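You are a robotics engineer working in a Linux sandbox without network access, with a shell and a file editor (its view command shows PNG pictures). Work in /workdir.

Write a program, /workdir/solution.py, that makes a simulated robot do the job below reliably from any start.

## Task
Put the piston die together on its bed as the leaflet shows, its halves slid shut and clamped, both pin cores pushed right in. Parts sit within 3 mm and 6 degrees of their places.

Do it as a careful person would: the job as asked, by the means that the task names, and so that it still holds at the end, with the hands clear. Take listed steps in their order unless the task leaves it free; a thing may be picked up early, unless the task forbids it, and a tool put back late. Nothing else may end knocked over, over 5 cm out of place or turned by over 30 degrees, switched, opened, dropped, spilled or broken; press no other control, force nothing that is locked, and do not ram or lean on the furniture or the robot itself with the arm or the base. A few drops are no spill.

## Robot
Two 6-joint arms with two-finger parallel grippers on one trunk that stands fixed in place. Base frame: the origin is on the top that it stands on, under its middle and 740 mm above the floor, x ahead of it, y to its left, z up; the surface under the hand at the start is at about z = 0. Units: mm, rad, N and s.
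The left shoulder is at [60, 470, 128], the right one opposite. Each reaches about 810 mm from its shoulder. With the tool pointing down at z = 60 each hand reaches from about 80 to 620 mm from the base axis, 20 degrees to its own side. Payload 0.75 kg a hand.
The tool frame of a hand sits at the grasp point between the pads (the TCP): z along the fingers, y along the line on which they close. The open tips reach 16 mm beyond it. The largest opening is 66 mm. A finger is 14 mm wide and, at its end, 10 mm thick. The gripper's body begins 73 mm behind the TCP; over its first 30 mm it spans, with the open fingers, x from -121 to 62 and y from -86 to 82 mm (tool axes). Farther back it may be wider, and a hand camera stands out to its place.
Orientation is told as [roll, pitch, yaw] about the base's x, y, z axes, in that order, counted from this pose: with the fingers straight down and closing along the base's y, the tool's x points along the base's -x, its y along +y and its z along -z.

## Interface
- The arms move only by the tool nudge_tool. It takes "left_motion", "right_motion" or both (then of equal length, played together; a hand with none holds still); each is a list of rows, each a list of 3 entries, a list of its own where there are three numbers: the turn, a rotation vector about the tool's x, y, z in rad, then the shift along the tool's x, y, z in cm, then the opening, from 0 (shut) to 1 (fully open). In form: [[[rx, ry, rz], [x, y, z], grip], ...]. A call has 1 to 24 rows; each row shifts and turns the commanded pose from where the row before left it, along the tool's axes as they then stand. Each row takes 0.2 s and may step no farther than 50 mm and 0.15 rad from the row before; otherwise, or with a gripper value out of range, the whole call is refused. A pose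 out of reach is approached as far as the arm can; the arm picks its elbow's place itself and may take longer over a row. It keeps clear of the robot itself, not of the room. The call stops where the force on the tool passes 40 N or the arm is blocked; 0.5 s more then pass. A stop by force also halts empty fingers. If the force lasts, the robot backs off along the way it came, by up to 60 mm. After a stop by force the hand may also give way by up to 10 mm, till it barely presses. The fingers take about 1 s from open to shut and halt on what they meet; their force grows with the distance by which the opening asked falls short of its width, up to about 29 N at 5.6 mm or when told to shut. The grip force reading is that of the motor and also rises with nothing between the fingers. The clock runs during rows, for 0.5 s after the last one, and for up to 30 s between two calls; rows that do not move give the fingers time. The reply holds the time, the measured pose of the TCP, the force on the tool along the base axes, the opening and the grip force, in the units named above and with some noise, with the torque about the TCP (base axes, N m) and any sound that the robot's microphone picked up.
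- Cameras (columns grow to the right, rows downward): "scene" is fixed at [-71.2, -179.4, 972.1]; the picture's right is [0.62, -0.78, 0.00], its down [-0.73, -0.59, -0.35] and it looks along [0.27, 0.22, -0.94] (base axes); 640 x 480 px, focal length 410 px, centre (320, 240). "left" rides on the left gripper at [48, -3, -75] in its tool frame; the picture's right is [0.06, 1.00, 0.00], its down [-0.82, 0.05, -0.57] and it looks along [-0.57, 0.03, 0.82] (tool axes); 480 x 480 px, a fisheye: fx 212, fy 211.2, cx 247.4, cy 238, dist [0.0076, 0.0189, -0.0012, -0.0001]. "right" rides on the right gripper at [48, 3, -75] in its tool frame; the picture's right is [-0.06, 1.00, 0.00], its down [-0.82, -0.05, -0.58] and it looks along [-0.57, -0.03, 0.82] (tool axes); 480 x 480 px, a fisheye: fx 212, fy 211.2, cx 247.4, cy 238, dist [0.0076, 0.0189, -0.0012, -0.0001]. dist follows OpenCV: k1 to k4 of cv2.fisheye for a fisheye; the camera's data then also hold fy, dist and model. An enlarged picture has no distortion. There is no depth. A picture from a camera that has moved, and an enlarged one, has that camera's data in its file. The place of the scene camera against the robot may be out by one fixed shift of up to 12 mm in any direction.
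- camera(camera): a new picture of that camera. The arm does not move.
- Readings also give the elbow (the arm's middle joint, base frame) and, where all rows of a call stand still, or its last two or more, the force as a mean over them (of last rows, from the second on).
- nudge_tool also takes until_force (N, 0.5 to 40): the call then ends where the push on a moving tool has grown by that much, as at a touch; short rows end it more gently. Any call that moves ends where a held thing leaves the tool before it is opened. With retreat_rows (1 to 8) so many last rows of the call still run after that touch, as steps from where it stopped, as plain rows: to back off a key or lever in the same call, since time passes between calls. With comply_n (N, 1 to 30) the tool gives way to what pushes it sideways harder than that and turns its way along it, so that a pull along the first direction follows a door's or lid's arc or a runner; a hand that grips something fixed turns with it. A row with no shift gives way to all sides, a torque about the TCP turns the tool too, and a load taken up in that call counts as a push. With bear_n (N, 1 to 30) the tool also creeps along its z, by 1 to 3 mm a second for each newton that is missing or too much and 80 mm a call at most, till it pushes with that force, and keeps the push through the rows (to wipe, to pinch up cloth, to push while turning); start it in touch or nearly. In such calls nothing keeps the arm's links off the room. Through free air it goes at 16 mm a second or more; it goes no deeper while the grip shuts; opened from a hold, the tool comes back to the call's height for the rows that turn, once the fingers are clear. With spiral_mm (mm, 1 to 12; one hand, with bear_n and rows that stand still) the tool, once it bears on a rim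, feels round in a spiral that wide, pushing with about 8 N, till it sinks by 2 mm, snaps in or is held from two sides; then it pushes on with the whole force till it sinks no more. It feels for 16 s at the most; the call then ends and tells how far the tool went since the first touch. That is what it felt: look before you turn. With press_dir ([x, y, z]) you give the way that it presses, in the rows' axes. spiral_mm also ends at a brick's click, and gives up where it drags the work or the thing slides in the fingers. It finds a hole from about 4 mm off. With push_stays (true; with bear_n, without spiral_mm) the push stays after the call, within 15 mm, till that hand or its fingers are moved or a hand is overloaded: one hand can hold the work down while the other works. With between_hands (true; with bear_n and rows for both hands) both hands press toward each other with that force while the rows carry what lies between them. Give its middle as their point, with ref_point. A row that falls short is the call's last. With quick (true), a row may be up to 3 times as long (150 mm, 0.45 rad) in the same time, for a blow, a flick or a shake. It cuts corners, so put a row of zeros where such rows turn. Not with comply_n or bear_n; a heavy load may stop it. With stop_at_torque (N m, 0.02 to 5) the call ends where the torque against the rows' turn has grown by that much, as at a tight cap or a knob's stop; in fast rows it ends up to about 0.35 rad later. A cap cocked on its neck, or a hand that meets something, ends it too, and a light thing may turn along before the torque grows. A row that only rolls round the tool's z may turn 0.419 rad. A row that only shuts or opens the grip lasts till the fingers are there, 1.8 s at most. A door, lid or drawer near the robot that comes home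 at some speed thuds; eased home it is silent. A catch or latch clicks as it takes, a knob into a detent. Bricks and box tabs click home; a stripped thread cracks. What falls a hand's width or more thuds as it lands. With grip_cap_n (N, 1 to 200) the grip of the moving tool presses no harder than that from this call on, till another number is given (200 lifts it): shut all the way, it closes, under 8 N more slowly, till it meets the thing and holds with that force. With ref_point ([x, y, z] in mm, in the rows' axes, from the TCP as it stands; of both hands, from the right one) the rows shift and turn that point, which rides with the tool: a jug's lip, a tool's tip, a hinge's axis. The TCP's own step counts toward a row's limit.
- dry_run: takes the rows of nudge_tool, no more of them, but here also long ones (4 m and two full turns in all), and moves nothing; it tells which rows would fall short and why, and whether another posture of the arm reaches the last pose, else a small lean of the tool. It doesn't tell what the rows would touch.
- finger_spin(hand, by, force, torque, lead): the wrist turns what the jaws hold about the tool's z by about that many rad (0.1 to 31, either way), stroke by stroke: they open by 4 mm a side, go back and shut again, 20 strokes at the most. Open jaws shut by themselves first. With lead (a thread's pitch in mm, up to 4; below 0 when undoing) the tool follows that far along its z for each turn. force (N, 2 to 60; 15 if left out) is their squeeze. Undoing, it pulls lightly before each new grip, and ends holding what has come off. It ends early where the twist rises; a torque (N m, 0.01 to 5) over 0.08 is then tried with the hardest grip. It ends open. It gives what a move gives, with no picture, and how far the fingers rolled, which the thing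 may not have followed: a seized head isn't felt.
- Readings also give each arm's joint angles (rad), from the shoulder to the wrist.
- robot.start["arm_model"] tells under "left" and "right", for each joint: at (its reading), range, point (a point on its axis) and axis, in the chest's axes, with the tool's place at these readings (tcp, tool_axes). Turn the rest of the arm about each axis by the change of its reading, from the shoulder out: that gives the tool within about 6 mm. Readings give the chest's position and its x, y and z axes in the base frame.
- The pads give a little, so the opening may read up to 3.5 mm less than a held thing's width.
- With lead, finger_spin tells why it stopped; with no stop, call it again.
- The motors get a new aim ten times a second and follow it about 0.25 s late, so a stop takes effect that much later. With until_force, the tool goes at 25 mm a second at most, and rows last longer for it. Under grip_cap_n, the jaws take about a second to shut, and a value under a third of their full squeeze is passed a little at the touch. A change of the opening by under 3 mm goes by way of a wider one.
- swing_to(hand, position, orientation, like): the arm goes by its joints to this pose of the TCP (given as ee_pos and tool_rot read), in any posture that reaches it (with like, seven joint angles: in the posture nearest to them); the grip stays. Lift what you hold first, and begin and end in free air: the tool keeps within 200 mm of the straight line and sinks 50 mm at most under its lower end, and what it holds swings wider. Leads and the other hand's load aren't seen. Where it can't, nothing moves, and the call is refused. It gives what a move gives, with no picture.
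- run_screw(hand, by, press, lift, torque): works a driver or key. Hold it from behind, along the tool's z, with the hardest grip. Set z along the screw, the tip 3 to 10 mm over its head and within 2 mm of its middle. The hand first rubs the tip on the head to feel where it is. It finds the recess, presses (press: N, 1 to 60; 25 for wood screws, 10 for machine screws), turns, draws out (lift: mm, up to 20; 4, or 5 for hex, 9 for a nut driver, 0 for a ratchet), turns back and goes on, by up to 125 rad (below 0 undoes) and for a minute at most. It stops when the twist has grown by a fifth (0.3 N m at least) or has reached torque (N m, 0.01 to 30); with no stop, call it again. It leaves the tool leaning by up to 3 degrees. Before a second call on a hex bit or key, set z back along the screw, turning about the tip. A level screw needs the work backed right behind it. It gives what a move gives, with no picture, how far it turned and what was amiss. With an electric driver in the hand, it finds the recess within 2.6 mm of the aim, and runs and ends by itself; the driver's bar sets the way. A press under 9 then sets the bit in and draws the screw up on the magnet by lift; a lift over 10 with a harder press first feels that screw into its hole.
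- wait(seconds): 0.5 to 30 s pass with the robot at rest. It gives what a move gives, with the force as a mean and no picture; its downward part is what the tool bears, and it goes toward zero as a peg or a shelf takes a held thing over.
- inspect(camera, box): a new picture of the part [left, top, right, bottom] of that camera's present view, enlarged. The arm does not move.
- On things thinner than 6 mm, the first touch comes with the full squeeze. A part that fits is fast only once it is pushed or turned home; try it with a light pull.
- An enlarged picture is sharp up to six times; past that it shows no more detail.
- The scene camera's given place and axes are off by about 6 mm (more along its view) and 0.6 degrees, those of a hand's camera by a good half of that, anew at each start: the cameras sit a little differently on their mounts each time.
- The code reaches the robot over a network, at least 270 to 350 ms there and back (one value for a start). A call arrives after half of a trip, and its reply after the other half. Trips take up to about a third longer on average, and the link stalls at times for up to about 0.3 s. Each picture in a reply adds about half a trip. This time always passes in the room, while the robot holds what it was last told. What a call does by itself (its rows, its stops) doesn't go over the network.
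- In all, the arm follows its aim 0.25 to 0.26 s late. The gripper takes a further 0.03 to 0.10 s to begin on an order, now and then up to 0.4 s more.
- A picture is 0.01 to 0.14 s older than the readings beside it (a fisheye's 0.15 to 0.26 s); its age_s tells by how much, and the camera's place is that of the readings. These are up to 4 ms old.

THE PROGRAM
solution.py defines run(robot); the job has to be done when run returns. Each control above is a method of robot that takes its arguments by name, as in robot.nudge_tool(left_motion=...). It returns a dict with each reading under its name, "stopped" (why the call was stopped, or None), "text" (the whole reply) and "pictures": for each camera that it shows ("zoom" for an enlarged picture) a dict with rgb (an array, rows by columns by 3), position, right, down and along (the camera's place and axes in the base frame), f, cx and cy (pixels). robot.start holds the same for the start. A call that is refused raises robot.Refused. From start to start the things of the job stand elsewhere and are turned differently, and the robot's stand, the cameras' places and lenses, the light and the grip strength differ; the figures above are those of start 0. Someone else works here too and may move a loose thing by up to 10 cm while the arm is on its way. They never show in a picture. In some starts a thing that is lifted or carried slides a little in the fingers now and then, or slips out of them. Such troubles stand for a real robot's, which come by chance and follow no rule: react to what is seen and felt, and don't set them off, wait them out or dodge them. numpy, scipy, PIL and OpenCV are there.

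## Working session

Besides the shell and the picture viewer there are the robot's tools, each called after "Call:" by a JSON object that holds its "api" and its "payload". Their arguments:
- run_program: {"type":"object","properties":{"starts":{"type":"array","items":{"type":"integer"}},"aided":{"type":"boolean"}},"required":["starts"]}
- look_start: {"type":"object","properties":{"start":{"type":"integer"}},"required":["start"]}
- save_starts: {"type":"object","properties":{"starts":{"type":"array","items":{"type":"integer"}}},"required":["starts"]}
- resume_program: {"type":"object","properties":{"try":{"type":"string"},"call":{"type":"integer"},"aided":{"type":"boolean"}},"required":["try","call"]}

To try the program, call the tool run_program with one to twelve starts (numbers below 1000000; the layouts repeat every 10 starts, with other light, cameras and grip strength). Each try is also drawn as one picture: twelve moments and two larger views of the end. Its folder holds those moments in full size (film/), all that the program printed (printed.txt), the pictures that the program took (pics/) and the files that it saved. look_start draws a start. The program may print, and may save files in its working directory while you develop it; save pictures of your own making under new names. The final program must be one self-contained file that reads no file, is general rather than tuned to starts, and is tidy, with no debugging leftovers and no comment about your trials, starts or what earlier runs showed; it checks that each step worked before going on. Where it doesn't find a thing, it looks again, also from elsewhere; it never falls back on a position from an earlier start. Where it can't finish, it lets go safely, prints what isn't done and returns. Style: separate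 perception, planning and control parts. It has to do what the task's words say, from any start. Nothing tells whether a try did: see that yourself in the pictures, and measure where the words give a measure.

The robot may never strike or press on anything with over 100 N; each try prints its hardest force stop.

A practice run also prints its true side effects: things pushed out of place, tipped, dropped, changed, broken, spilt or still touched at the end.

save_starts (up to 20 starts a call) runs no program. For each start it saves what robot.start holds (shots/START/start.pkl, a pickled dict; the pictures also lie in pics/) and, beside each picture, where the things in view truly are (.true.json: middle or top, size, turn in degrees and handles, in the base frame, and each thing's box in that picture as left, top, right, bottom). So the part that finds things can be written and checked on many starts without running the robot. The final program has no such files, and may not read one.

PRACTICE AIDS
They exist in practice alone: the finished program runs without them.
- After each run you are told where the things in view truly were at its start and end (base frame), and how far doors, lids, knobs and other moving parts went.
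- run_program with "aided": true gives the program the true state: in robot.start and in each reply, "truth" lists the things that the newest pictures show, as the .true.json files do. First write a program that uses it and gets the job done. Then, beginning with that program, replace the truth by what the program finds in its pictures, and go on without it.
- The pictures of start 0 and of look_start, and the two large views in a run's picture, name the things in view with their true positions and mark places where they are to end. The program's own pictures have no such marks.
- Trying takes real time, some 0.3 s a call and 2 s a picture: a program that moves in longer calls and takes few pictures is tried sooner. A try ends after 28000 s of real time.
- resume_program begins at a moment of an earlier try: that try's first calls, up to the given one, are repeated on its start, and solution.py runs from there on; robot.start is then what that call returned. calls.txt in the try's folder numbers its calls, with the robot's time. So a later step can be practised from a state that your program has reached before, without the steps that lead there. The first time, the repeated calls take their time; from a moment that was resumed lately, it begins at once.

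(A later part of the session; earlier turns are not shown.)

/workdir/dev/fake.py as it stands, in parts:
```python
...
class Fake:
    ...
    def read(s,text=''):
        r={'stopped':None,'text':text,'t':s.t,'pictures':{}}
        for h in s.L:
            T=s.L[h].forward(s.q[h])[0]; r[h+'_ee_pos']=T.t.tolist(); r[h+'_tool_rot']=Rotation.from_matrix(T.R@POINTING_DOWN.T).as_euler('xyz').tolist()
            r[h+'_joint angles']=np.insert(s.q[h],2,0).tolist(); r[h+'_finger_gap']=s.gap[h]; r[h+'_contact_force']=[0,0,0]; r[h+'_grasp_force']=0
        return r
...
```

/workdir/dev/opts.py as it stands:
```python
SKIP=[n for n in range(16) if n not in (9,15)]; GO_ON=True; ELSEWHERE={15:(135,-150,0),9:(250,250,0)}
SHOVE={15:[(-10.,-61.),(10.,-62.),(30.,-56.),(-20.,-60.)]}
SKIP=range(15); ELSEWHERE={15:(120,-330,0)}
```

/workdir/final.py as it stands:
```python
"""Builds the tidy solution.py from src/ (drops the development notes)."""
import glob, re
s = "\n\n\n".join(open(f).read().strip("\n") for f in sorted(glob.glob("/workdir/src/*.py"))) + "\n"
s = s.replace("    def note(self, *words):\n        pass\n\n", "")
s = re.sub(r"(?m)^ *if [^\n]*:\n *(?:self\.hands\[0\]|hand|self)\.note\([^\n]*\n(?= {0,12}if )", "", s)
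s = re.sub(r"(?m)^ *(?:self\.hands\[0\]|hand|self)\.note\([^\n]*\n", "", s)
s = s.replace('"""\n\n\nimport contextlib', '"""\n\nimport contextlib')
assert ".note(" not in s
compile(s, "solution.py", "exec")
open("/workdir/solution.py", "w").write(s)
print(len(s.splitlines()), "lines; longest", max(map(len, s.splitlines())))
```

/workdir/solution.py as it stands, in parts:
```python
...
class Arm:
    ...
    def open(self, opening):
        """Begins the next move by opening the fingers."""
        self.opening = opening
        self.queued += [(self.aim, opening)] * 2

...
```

```bash
cd /workdir; : > dev/opts.py; cp -r src tmp/src_047; python final.py; python dev/unused.py; awk 'length>120{print FILENAME": "FNR}' solution.py; grep -n "note(\|open(\|pickle\|truth" solution.py; wc -l solution.py; python -c "compile(open('solution.py').read(),'s','exec')"; cp solution.py tmp/final_047.py; head -12 solution.py
```

```text
2564 lines; longest 118
unused def run 2562
1786:        self._note(robot.start)
1796:    def _note(self, reply):
1807:        self._note(self.robot.swing_to(
1831:            self._note(reply)
1920:    def open(self, opening):
2129:        self.arm.open(self.grasp.release)
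2269:        arm.open(RIMS.get(seat.name, 5))
2564 solution.py
"""Puts the piston die together on its bed, in the leaflet's order.

Models      the shapes of the parts and of the gripper, and the arms' linkage
Perception  finds things by their colours, and fits the models to the edges in the hands' pictures
Planning    chooses a hand, a grasp and a route with room for the gripper
Control     leads the soft arms, picks parts up and feeds them in under the camera's eye
The job     takes the steps in order, checks each one, and starts it anew if it went wrong
"""

import contextlib
import copy
import functools
```

Call:
{"api": "run_program", "payload": {"starts": [220,221,222,223,224,225,226,227,228,229,230,231]}}

```text
start 220: the program ran to its end; ended at 998 s after 435 calls; force stops 0; side effects: none; picture: runs/047_start220/film.png
truly, at the start (base frame, mm): side core middle [275.0, 421.0, 28.0], turned 90.0 degrees; side core middle [275.0, 319.0, 28.0], turned -90.0 degrees; wedge core middle [275.0, 370.0, 28.0], turned -90.0 degrees; left die half middle [235.0, 186.0, 24.0], turned -103.0 degrees; die clamp middle [69.0, 140.0, 17.0], turned -73.0 degrees; pin core middle [170.0, 336.0, 15.0], turned 0.0 degrees; dowel middle [206.0, -335.0, 19.0], turned -90.0 degrees; right die half middle [268.0, -101.0, 24.0], turned -106.0 degrees; die clamp middle [108.0, 283.0, 17.0], turned -94.0 degrees; pin core middle [170.0, -236.0, 15.0], turned 180.0 degrees; dowel middle [254.0, -335.0, 19.0], turned -90.0 degrees; ring insert middle [32.0, 334.0, 5.0], turned -81.0 degrees; crown die middle [368.0, -226.0, 12.0], turned -96.0 degrees; feeder sleeve middle [9.0, -105.0, 18.0], turned -66.0 degrees; foam filter middle [8.0, -162.0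, 9.0], turned -98.0 degrees; pouring cup middle [41.0, -274.0, 20.0], turned -121.0 degrees
truly, at the end (base frame, mm): side core middle [210.0, 38.0, 35.0], turned -90.0 degrees; wedge core middle [210.0, 50.0, 35.0], turned 90.0 degrees; left die half middle [197.0, 72.0, 46.0], turned -90.0 degrees; die clamp middle [261.0, 50.0, 67.0], turned -90.0 degrees; pin core middle [210.0, 91.0, 42.0], turned 105.0 degrees; dowel middle [239.0, 24.0, 75.0], turned 166.0 degrees; right die half middle [197.0, 28.0, 46.0], turned -90.0 degrees; die clamp middle [133.0, 50.0, 67.0], turned 89.0 degrees; pin core middle [210.0, 10.0, 42.0], turned 80.0 degrees; dowel middle [239.0, 76.0, 75.0], turned -73.0 degrees; crown die middle [215.0, 51.0, 82.0], turned -90.0 degrees; feeder sleeve middle [211.0, 51.0, 98.0], turned 175.0 degrees; foam filter middle [160.0, 50.0, 69.0], turned -95.0 degrees; pouring cup middle [160.0, 50.0, 90.0], turned -38.0 degrees; leaflet middle [509.0, 110.0, 133.0], turned -83.0 degrees
The die is put together.

start 221: the program ran to its end; ended at 1010 s after 456 calls; force stops 0; side effects: none; picture: runs/047_start221/film.png
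truly, at the start (base frame, mm): side core middle [275.0, 371.0, 28.0], turned 90.0 degrees; side core middle [275.0, 269.0, 28.0], turned -90.0 degrees; wedge core middle [275.0, 320.0, 28.0], turned -90.0 degrees; left die half middle [304.0, 185.0, 24.0], turned -96.0 degrees; die clamp middle [52.0, 81.0, 17.0], turned -101.0 degrees; pin core middle [170.0, 286.0, 15.0], turned 0.0 degrees; dowel middle [206.0, -385.0, 19.0], turned -90.0 degrees; right die half middle [333.0, -164.0, 24.0], turned -102.0 degrees; die clamp middle [-8.0, 141.0, 17.0], turned -90.0 degrees; pin core middle [170.0, -286.0, 15.0], turned 180.0 degrees; dowel middle [254.0, -385.0, 19.0], turned -90.0 degrees; ring insert middle [103.0, 224.0, 5.0], turned -122.0 degrees; crown die middle [355.0, -307.0, 12.0], turned -54.0 degrees; feeder sleeve middle [26.0, -114.0, 18.0], turned -111.0 degrees; foam filter middle [130.0, -162.0, 9.0], turned -69.0 degrees; pouring cup middle [14.0, -309.0, 20.0], turned -88.0 degrees
truly, at the end (base frame, mm): side core middle [210.0, 12.0, 35.0], turned 90.0 degrees; wedge core middle [210.0, 0.0, 35.0], turned 90.0 degrees; left die half middle [197.0, 22.0, 46.0], turned -90.0 degrees; die clamp middle [261.0, 0.0, 67.0], turned -90.0 degrees; pin core middle [211.0, 41.0, 42.0], turned 100.0 degrees; dowel middle [239.0, -26.0, 75.0], turned 135.0 degrees; right die half middle [197.0, -22.0, 46.0], turned -90.0 degrees; die clamp middle [134.0, 1.0, 67.0], turned 91.0 degrees; pin core middle [210.0, -40.0, 42.0], turned 78.0 degrees; dowel middle [240.0, 26.0, 75.0], turned -90.0 degrees; crown die middle [215.0, 0.0, 82.0], turned -90.0 degrees; feeder sleeve middle [211.0, 1.0, 98.0], turned -143.0 degrees; pouring cup middle [159.0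, 1.0, 90.0], turned 51.0 degrees
left pin core: the pin core slipped out of the fingers
The die is put together.

start 222: the program ran to its end; ended at 954 s after 415 calls; force stops 0; side effects: none; picture: runs/047_start222/film.png
truly, at the start (base frame, mm): side core middle [275.0, 421.0, 28.0], turned 90.0 degrees; side core middle [275.0, 319.0, 28.0], turned -90.0 degrees; wedge core middle [275.0, 370.0, 28.0], turned -90.0 degrees; left die half middle [237.0, 210.0, 24.0], turned -60.0 degrees; die clamp middle [85.0, 176.0, 17.0], turned -121.0 degrees; pin core middle [170.0, 336.0, 15.0], turned 0.0 degrees; dowel middle [206.0, -335.0, 19.0], turned -90.0 degrees; right die half middle [295.0, -109.0, 24.0], turned -82.0 degrees; die clamp middle [132.0, 187.0, 17.0], turned -113.0 degrees; pin core middle [170.0, -236.0, 15.0], turned 180.0 degrees; dowel middle [254.0, -335.0, 19.0], turned -90.0 degrees; ring insert middle [27.0, 300.0, 5.0], turned -85.0 degrees; crown die middle [336.0, -219.0, 12.0], turned -74.0 degrees; feeder sleeve middle [37.0, -109.0, 18.0], turned -129.0 degrees; foam filter middle [1.0, -161.0, 9.0], turned -112.0 degrees; pouring cup middle [0.0, -291.0, 20.0], turned -122.0 degrees
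truly, at the end (base frame, mm): side core middle [210.0, 62.0, 35.0], turned 90.0 degrees; side core middle [210.0, 38.0, 35.0], turned -90.0 degrees; wedge core middle [210.0, 50.0, 35.0], turned 90.0 degrees; left die half middle [197.0, 72.0, 46.0], turned -89.0 degrees; die clamp middle [134.0, 49.0, 67.0], turned 90.0 degrees; pin core middle [210.0, 91.0, 42.0], turned 78.0 degrees; dowel middle [239.0, 25.0, 75.0], turned 90.0 degrees; right die half middle [197.0, 28.0, 46.0], turned -89.0 degrees; die clamp middle [260.0, 50.0, 67.0], turned -89.0 degrees; pin core middle [211.0, 9.0, 42.0], turned 46.0 degrees; dowel middle [239.0, 76.0, 75.0], turned -28.0 degrees; crown die middle [214.0, 50.0, 82.0], turned -90.0 degrees; feeder sleeve middle [210.0, 50.0, 98.0], turned 179.0 degrees; foam filter middle [160.0, 49.0, 69.0], turned 40.0 degrees; pouring cup middle [160.0, 49.0, 90.0], turned -45.0 degrees
The die is put together.

start 223: the program ran to its end; ended at 1054 s after 497 calls; force stops 0; side effects: none; picture: runs/047_start223/film.png
truly, at the start (base frame, mm): side core middle [275.0, 421.0, 28.0], turned 90.0 degrees; side core middle [275.0, 319.0, 28.0], turned -90.0 degrees; wedge core middle [275.0, 370.0, 28.0], turned -90.0 degrees; left die half middle [300.0, 192.0, 24.0], turned -117.0 degrees; die clamp middle [183.0, 204.0, 17.0], turned -98.0 degrees; pin core middle [170.0, 336.0, 15.0], turned 0.0 degrees; dowel middle [206.0, -335.0, 19.0], turned -90.0 degrees; right die half middle [219.0, -113.0, 24.0], turned -57.0 degrees; die clamp middle [1.0, 219.0, 17.0], turned -116.0 degrees; pin core middle [170.0, -236.0, 15.0], turned 180.0 degrees; dowel middle [254.0, -335.0, 19.0], turned -90.0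 degrees; ring insert middle [121.0, 260.0, 5.0], turned -54.0 degrees; crown die middle [340.0, -249.0, 12.0], turned -66.0 degrees; feeder sleeve middle [49.0, -140.0, 18.0], turned -63.0 degrees; foam filter middle [99.0, -180.0, 9.0], turned -80.0 degrees; pouring cup middle [92.0, -257.0, 20.0], turned -66.0 degrees
truly, at the end (base frame, mm): side core middle [210.0, 38.0, 35.0], turned -90.0 degrees; wedge core middle [210.0, 50.0, 35.0], turned 90.0 degrees; left die half middle [197.0, 72.0, 46.0], turned -90.0 degrees; die clamp middle [260.0, 50.0, 67.0], turned -90.0 degrees; pin core middle [210.0, 91.0, 42.0], turned 113.0 degrees; dowel middle [239.0, 24.0, 75.0], turned -119.0 degrees; right die half middle [197.0, 28.0, 46.0], turned -90.0 degrees; die clamp middle [133.0, 50.0, 67.0], turned 90.0 degrees; pin core middle [210.0, 9.0, 42.0], turned 99.0 degrees; dowel middle [239.0, 76.0, 75.0], turned -59.0 degrees; crown die middle [214.0, 51.0, 82.0], turned -90.0 degrees; feeder sleeve middle [210.0, 51.0, 98.0], turned -44.0 degrees; foam filter middle [160.0, 49.0, 69.0], turned 62.0 degrees; pouring cup middle [160.0, 49.0, 90.0], turned -44.0 degrees; leaflet middle [515.0, 152.0, 133.0], turned -91.0 degrees
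The die is put together.

start 224: the program ran to its end; ended at 1017 s after 441 calls; force stops 0; side effects: none; picture: runs/047_start224/film.png
truly, at the start (base frame, mm): side core middle [275.0, 421.0, 28.0], turned 90.0 degrees; side core middle [275.0, 319.0, 28.0], turned -90.0 degrees; wedge core middle [275.0, 370.0, 28.0], turned -90.0 degrees; left die half middle [184.0, 198.0, 24.0], turned -86.0 degrees; die clamp middle [132.0, 258.0, 17.0], turned -57.0 degrees; pin core middle [170.0, 336.0, 15.0], turned 0.0 degrees; dowel middle [206.0, -335.0, 19.0], turned -90.0 degrees; right die half middle [240.0, -150.0, 24.0], turned -82.0 degrees; die clamp middle [71.0, 179.0, 17.0], turned -84.0 degrees; pin core middle [170.0, -236.0, 15.0], turned 180.0 degrees; dowel middle [254.0, -335.0, 19.0], turned -90.0 degrees; ring insert middle [45.0, 342.0, 5.0], turned -74.0 degrees; crown die middle [346.0, -245.0, 12.0], turned -113.0 degrees; feeder sleeve middle [78.0, -85.0, 18.0], turned -119.0 degrees; foam filter middle [64.0, -156.0, 9.0], turned -86.0 degrees; pouring cup middle [17.0, -271.0, 20.0], turned -117.0 degrees
truly, at the end (base frame, mm): side core middle [210.0, 62.0, 35.0], turned 90.0 degrees; side core middle [210.0, 38.0, 35.0], turned -90.0 degrees; wedge core middle [210.0, 50.0, 35.0], turned 90.0 degrees; left die half middle [197.0, 72.0, 46.0], turned -91.0 degrees; die clamp middle [134.0, 51.0, 67.0], turned -91.0 degrees; pin core middle [210.0, 90.0, 42.0], turned 105.0 degrees; dowel middle [239.0, 24.0, 75.0], turned -165.0 degrees; right die half middle [197.0, 28.0, 46.0], turned -91.0 degrees; die clamp middle [260.0, 49.0, 67.0], turned -91.0 degrees; pin core middle [210.0, 9.0,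 42.0], turned 86.0 degrees; dowel middle [239.0, 76.0, 75.0], turned -60.0 degrees; crown die middle [215.0, 51.0, 82.0], turned -91.0 degrees; feeder sleeve middle [211.0, 51.0, 98.0], turned 174.0 degrees; foam filter middle [160.0, 51.0, 69.0], turned 70.0 degrees; pouring cup middle [160.0, 50.0, 90.0], turned -45.0 degrees; leaflet middle [470.0, 99.0, 133.0], turned -96.0 degrees
right side core: the side core slipped out of the fingers
ring insert: the ring insert slipped out of the fingers
The die is put together.

start 225: the program ran to its end; ended at 987 s after 461 calls; force stops 0; side effects: none; picture: runs/047_start225/film.png
truly, at the start (base frame, mm): side core middle [275.0, 371.0, 28.0], turned 90.0 degrees; side core middle [275.0, 269.0, 28.0], turned -90.0 degrees; wedge core middle [275.0, 320.0, 28.0], turned -90.0 degrees; left die half middle [334.0, 167.0, 24.0], turned -106.0 degrees; die clamp middle [123.0, 200.0, 17.0], turned -56.0 degrees; pin core middle [170.0, 286.0, 15.0], turned 0.0 degrees; dowel middle [206.0, -385.0, 19.0], turned -90.0 degrees; right die half middle [205.0, -201.0, 24.0], turned -97.0 degrees; die clamp middle [129.0, 146.0, 17.0], turned -63.0 degrees; pin core middle [170.0, -286.0, 15.0], turned 180.0 degrees; dowel middle [254.0, -385.0, 19.0], turned -90.0 degrees; ring insert middle [20.0, 279.0, 5.0], turned -76.0 degrees; crown die middle [340.0, -246.0, 12.0], turned -91.0 degrees; feeder sleeve middle [45.0, -88.0, 18.0], turned -59.0 degrees; foam filter middle [37.0, -261.0, 9.0], turned -91.0 degrees; pouring cup middle [95.0, -292.0, 20.0], turned -86.0 degrees
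truly, at the end (base frame, mm): side core middle [210.0, 12.0, 35.0], turned 90.0 degrees; wedge core middle [210.0, 0.0, 35.0], turned 90.0 degrees; left die half middle [197.0, 22.0, 46.0], turned -90.0 degrees; die clamp middle [133.0, 0.0, 67.0], turned -90.0 degrees; pin core middle [210.0, 41.0, 42.0], turned 87.0 degrees; dowel middle [239.0, -26.0, 75.0], turned 11.0 degrees; right die half middle [197.0, -22.0, 46.0], turned -90.0 degrees; die clamp middle [261.0, 0.0, 67.0], turned -90.0 degrees; pin core middle [210.0, -41.0, 42.0], turned 86.0 degrees; dowel middle [239.0, 26.0, 75.0], turned 0.0 degrees; crown die middle [214.0, 1.0, 82.0], turned -91.0 degrees; feeder sleeve middle [210.0, 1.0, 98.0], turned 165.0 degrees; foam filter middle [160.0, -1.0, 69.0], turned -93.0 degrees; pouring cup middle [161.0, 0.0, 90.0], turned -94.0 degrees; leaflet middle [510.0, -131.0, 133.0], turned -89.0 degrees
The die is put together.

start 226: the program ran to its end; ended at 915 s after 404 calls; force stops 0; side effects: none; picture: runs/047_start226/film.png
truly, at the start (base frame, mm): side core middle [275.0, 421.0, 28.0], turned 90.0 degrees; side core middle [275.0, 319.0, 28.0], turned -90.0 degrees; wedge core middle [275.0, 370.0, 28.0], turned -90.0 degrees; left die half middle [169.0, 210.0, 24.0], turned -117.0 degrees; die clamp middle [81.0, 109.0, 17.0], turned -116.0 degrees; pin core middle [170.0, 336.0, 15.0], turned 0.0 degrees; dowel middle [206.0, -335.0, 19.0], turned -90.0 degrees; right die half middle [193.0, -116.0, 24.0], turned -51.0 degrees; die clamp middle [12.0, 235.0, 17.0], turned -93.0 degrees; pin core middle [170.0, -236.0, 15.0], turned 180.0 degrees; dowel middle [254.0, -335.0, 19.0], turned -90.0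 degrees; ring insert middle [67.0, 321.0, 5.0], turned -58.0 degrees; crown die middle [357.0, -198.0, 12.0], turned -107.0 degrees; feeder sleeve middle [57.0, -68.0, 18.0], turned -106.0 degrees; foam filter middle [59.0, -183.0, 9.0], turned -72.0 degrees; pouring cup middle [96.0, -291.0, 20.0], turned -110.0 degrees
truly, at the end (base frame, mm): side core middle [210.0, 38.0, 35.0], turned -90.0 degrees; wedge core middle [210.0, 50.0, 35.0], turned 90.0 degrees; left die half middle [197.0, 73.0, 46.0], turned -91.0 degrees; die clamp middle [261.0, 50.0, 67.0], turned -91.0 degrees; pin core middle [210.0, 91.0, 42.0], turned 83.0 degrees; dowel middle [239.0, 24.0, 75.0], turned -165.0 degrees; right die half middle [197.0, 28.0, 46.0], turned -90.0 degrees; die clamp middle [133.0, 51.0, 67.0], turned -91.0 degrees; pin core middle [210.0, 9.0, 42.0], turned 87.0 degrees; dowel middle [239.0, 76.0, 75.0], turned -76.0 degrees; crown die middle [214.0, 50.0, 82.0], turned -91.0 degrees; feeder sleeve middle [210.0, 50.0, 98.0], turned 124.0 degrees; foam filter middle [160.0, 50.0, 69.0], turned 75.0 degrees; pouring cup middle [160.0, 50.0, 90.0], turned -39.0 degrees; leaflet middle [457.0, 128.0, 133.0], turned -103.0 degrees
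The die is put together.

start 227: the program ran to its end; ended at 950 s after 435 calls; force stops 0; side effects: none; picture: runs/047_start227/film.png
truly, at the start (base frame, mm): side core middle [275.0, 321.0, 28.0], turned 90.0 degrees; side core middle [275.0, 219.0, 28.0], turned -90.0 degrees; wedge core middle [275.0, 270.0, 28.0], turned -90.0 degrees; left die half middle [324.0, 135.0, 24.0], turned -102.0 degrees; die clamp middle [34.0, 119.0, 17.0], turned -114.0 degrees; pin core middle [170.0, 236.0, 15.0], turned 0.0 degrees; dowel middle [206.0, -435.0, 19.0], turned -90.0 degrees; right die half middle [338.0, -133.0, 24.0], turned -129.0 degrees; die clamp middle [142.0, 152.0, 17.0], turned -88.0 degrees; pin core middle [170.0, -336.0, 15.0], turned 180.0 degrees; dowel middle [254.0, -435.0, 19.0], turned -90.0 degrees; ring insert middle [44.0, 246.0, 5.0], turned -100.0 degrees; crown die middle [358.0, -320.0, 12.0], turned -61.0 degrees; feeder sleeve middle [-13.0, -93.0, 18.0], turned -66.0 degrees; foam filter middle [140.0, -176.0, 9.0], turned -122.0 degrees; pouring cup middle [12.0, -313.0, 20.0], turned -96.0 degrees
truly, at the end (base frame, mm): side core middle [210.0, -38.0, 35.0], turned 89.0 degrees; wedge core middle [210.0, -50.0, 35.0], turned 90.0 degrees; left die half middle [197.0, -28.0, 46.0], turned -90.0 degrees; die clamp middle [133.0, -50.0, 67.0], turned 90.0 degrees; pin core middle [210.0, -9.0, 42.0], turned 111.0 degrees; dowel middle [239.0, -75.0, 75.0], turned 106.0 degrees; right die half middle [197.0, -72.0, 46.0], turned -90.0 degrees; die clamp middle [261.0, -50.0, 67.0], turned -90.0 degrees; pin core middle [210.0, -90.0, 42.0], turned 79.0 degrees; dowel middle [239.0, -24.0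, 75.0], turned 121.0 degrees; crown die middle [214.0, -50.0, 82.0], turned -90.0 degrees; feeder sleeve middle [210.0, -50.0, 98.0], turned -108.0 degrees; foam filter middle [160.0, -49.0, 69.0], turned -52.0 degrees; pouring cup middle [161.0, -49.0, 90.0], turned -34.0 degrees; leaflet middle [546.0, -109.0, 133.0], turned -90.0 degrees
The die is put together.

start 228: the program ran to its end; ended at 903 s after 393 calls; force stops 0; side effects: none; picture: runs/047_start228/film.png
truly, at the start (base frame, mm): side core middle [275.0, 321.0, 28.0], turned 90.0 degrees; side core middle [275.0, 219.0, 28.0], turned -90.0 degrees; wedge core middle [275.0, 270.0, 28.0], turned -90.0 degrees; left die half middle [294.0, 112.0, 24.0], turned -114.0 degrees; die clamp middle [153.0, 97.0, 17.0], turned -103.0 degrees; pin core middle [170.0, 236.0, 15.0], turned 0.0 degrees; dowel middle [206.0, -435.0, 19.0], turned -90.0 degrees; right die half middle [307.0, -226.0, 24.0], turned -85.0 degrees; die clamp middle [66.0, 196.0, 17.0], turned -78.0 degrees; pin core middle [170.0, -336.0, 15.0], turned 180.0 degrees; dowel middle [254.0, -435.0, 19.0], turned -90.0 degrees; ring insert middle [54.0, 287.0, 5.0], turned -64.0 degrees; crown die middle [268.0, -312.0, 12.0], turned -89.0 degrees; feeder sleeve middle [116.0, -161.0, 18.0], turned -113.0 degrees; foam filter middle [-1.0, -204.0, 9.0], turned -109.0 degrees; pouring cup middle [159.0, -253.0, 20.0], turned -99.0 degrees
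truly, at the end (base frame, mm): side core middle [210.0, -38.0, 35.0], turned 90.0 degrees; wedge core middle [210.0, -50.0, 35.0], turned 90.0 degrees; left die half middle [197.0, -28.0, 46.0], turned -90.0 degrees; die clamp middle [260.0, -51.0, 67.0], turned -90.0 degrees; pin core middle [210.0, -10.0, 42.0], turned 101.0 degrees; dowel middle [239.0, -76.0, 75.0], turned 75.0 degrees; right die half middle [197.0, -72.0, 46.0], turned -90.0 degrees; die clamp middle [134.0, -51.0, 67.0], turned 90.0 degrees; pin core middle [210.0, -91.0, 42.0], turned 91.0 degrees; dowel middle [239.0, -24.0, 75.0], turned 178.0 degrees; crown die middle [215.0, -49.0, 82.0], turned -90.0 degrees; feeder sleeve middle [211.0, -49.0, 98.0], turned -131.0 degrees; pouring cup middle [160.0, -51.0, 90.0], turned -91.0 degrees
The die is put together.

start 229: the program ran to its end; ended at 884 s after 376 calls; force stops 0; side effects: none; picture: runs/047_start229/film.png
truly, at the start (base frame, mm): side core middle [275.0, 371.0, 28.0], turned 90.0 degrees; side core middle [275.0, 269.0, 28.0], turned -90.0 degrees; wedge core middle [275.0, 320.0, 28.0], turned -90.0 degrees; left die half middle [181.0, 186.0, 24.0], turned -81.0 degrees; die clamp middle [11.0, 130.0, 17.0], turned -71.0 degrees; pin core middle [170.0, 286.0, 15.0], turned 0.0 degrees; dowel middle [206.0, -385.0, 19.0], turned -90.0 degrees; right die half middle [211.0, -169.0, 24.0], turned -81.0 degrees; die clamp middle [89.0, 276.0, 17.0], turned -67.0 degrees; pin core middle [170.0, -286.0, 15.0], turned 180.0 degrees; dowel middle [254.0, -385.0, 19.0], turned -90.0 degrees; ring insert middle [14.0, 276.0, 5.0], turned -119.0 degrees; crown die middle [316.0, -291.0,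 12.0], turned -115.0 degrees; feeder sleeve middle [70.0, -37.0, 18.0], turned -101.0 degrees; foam filter middle [75.0, -228.0, 9.0], turned -90.0 degrees; pouring cup middle [11.0, -238.0, 20.0], turned -77.0 degrees
truly, at the end (base frame, mm): side core middle [210.0, 12.0, 35.0], turned 90.0 degrees; wedge core middle [210.0, 0.0, 35.0], turned 90.0 degrees; left die half middle [197.0, 22.0, 46.0], turned -90.0 degrees; die clamp middle [261.0, 0.0, 67.0], turned 90.0 degrees; pin core middle [210.0, 41.0, 42.0], turned 75.0 degrees; dowel middle [239.0, -25.0, 75.0], turned 77.0 degrees; right die half middle [197.0, -22.0, 46.0], turned -90.0 degrees; die clamp middle [133.0, 0.0, 67.0], turned 89.0 degrees; pin core middle [210.0, -40.0, 42.0], turned 71.0 degrees; dowel middle [239.0, 26.0, 75.0], turned 0.0 degrees; crown die middle [215.0, 1.0, 82.0], turned -90.0 degrees; feeder sleeve middle [210.0, 1.0, 98.0], turned 88.0 degrees; pouring cup middle [160.0, 0.0, 90.0], turned -75.0 degrees; leaflet middle [504.0, 91.0, 133.0], turned -97.0 degrees
The die is put together.

start 230: the program ran to its end; ended at 977 s after 418 calls; force stops 0; side effects: none; picture: runs/047_start230/film.png
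truly, at the start (base frame, mm): side core middle [275.0, 421.0, 28.0], turned 90.0 degrees; side core middle [275.0, 319.0, 28.0], turned -90.0 degrees; wedge core middle [275.0, 370.0, 28.0], turned -90.0 degrees; left die half middle [235.0, 186.0, 24.0], turned -103.0 degrees; die clamp middle [69.0, 140.0, 17.0], turned -73.0 degrees; pin core middle [170.0, 336.0, 15.0], turned 0.0 degrees; dowel middle [206.0, -335.0, 19.0], turned -90.0 degrees; right die half middle [268.0, -101.0, 24.0], turned -106.0 degrees; die clamp middle [108.0, 283.0, 17.0], turned -94.0 degrees; pin core middle [170.0, -236.0, 15.0], turned 180.0 degrees; dowel middle [254.0, -335.0, 19.0], turned -90.0 degrees; ring insert middle [32.0, 334.0, 5.0], turned -81.0 degrees; crown die middle [368.0, -226.0, 12.0], turned -96.0 degrees; feeder sleeve middle [9.0, -105.0, 18.0], turned -66.0 degrees; foam filter middle [8.0, -162.0, 9.0], turned -98.0 degrees; pouring cup middle [41.0, -274.0, 20.0], turned -121.0 degrees
truly, at the end (base frame, mm): side core middle [210.0, 38.0, 35.0], turned -90.0 degrees; wedge core middle [210.0, 50.0, 35.0], turned 90.0 degrees; left die half middle [197.0, 72.0, 46.0], turned -90.0 degrees; die clamp middle [261.0, 50.0, 67.0], turned -90.0 degrees; pin core middle [210.0, 91.0, 42.0], turned 91.0 degrees; dowel middle [239.0, 24.0, 75.0], turned -165.0 degrees; right die half middle [197.0, 28.0, 46.0], turned -90.0 degrees; die clamp middle [134.0, 51.0, 67.0], turned 90.0 degrees; pin core middle [210.0, 10.0, 42.0], turned 98.0 degrees; dowel middle [239.0, 76.0, 75.0], turned -74.0 degrees; crown die middle [215.0, 50.0, 82.0], turned -90.0 degrees; feeder sleeve middle [211.0, 49.0, 98.0], turned -105.0 degrees; foam filter middle [160.0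, 51.0, 69.0], turned -95.0 degrees; pouring cup middle [160.0, 51.0, 90.0], turned -45.0 degrees; leaflet middle [509.0, 110.0, 133.0], turned -83.0 degrees
The die is put together.

start 231: the program ran to its end; ended at 887 s after 397 calls; force stops 0; side effects: none; picture: runs/047_start231/film.png
truly, at the start (base frame, mm): side core middle [275.0, 371.0, 28.0], turned 90.0 degrees; side core middle [275.0, 269.0, 28.0], turned -90.0 degrees; wedge core middle [275.0, 320.0, 28.0], turned -90.0 degrees; left die half middle [304.0, 185.0, 24.0], turned -96.0 degrees; die clamp middle [52.0, 81.0, 17.0], turned -101.0 degrees; pin core middle [170.0, 286.0, 15.0], turned 0.0 degrees; dowel middle [206.0, -385.0, 19.0], turned -90.0 degrees; right die half middle [333.0, -164.0, 24.0], turned -102.0 degrees; die clamp middle [-8.0, 141.0, 17.0], turned -90.0 degrees; pin core middle [170.0, -286.0, 15.0], turned 180.0 degrees; dowel middle [254.0, -385.0, 19.0], turned -90.0 degrees; ring insert middle [103.0, 224.0, 5.0], turned -122.0 degrees; crown die middle [355.0, -307.0, 12.0], turned -54.0 degrees; feeder sleeve middle [26.0, -114.0, 18.0], turned -111.0 degrees; foam filter middle [130.0, -162.0, 9.0], turned -69.0 degrees; pouring cup middle [14.0, -309.0, 20.0], turned -88.0 degrees
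truly, at the end (base frame, mm): side core middle [210.0, -12.0, 35.0], turned -90.0 degrees; wedge core middle [210.0, 0.0, 35.0], turned 90.0 degrees; left die half middle [197.0, 22.0, 46.0], turned -90.0 degrees; die clamp middle [261.0, 0.0, 67.0], turned -90.0 degrees; pin core middle [210.0, 41.0, 42.0], turned 103.0 degrees; dowel middle [239.0, -26.0, 75.0], turned 75.0 degrees; right die half middle [197.0, -22.0, 46.0], turned -90.0 degrees; die clamp middle [133.0, 0.0, 67.0], turned -90.0 degrees; pin core middle [210.0, -40.0, 42.0], turned 81.0 degrees; dowel middle [239.0, 26.0, 75.0], turned 0.0 degrees; crown die middle [214.0, 0.0, 82.0], turned -90.0 degrees; feeder sleeve middle [210.0, 0.0, 98.0], turned 133.0 degrees; foam filter middle [160.0, 0.0, 69.0], turned 78.0 degrees; pouring cup middle [161.0, -1.0, 90.0], turned -24.0 degrees
The die is put together.
```

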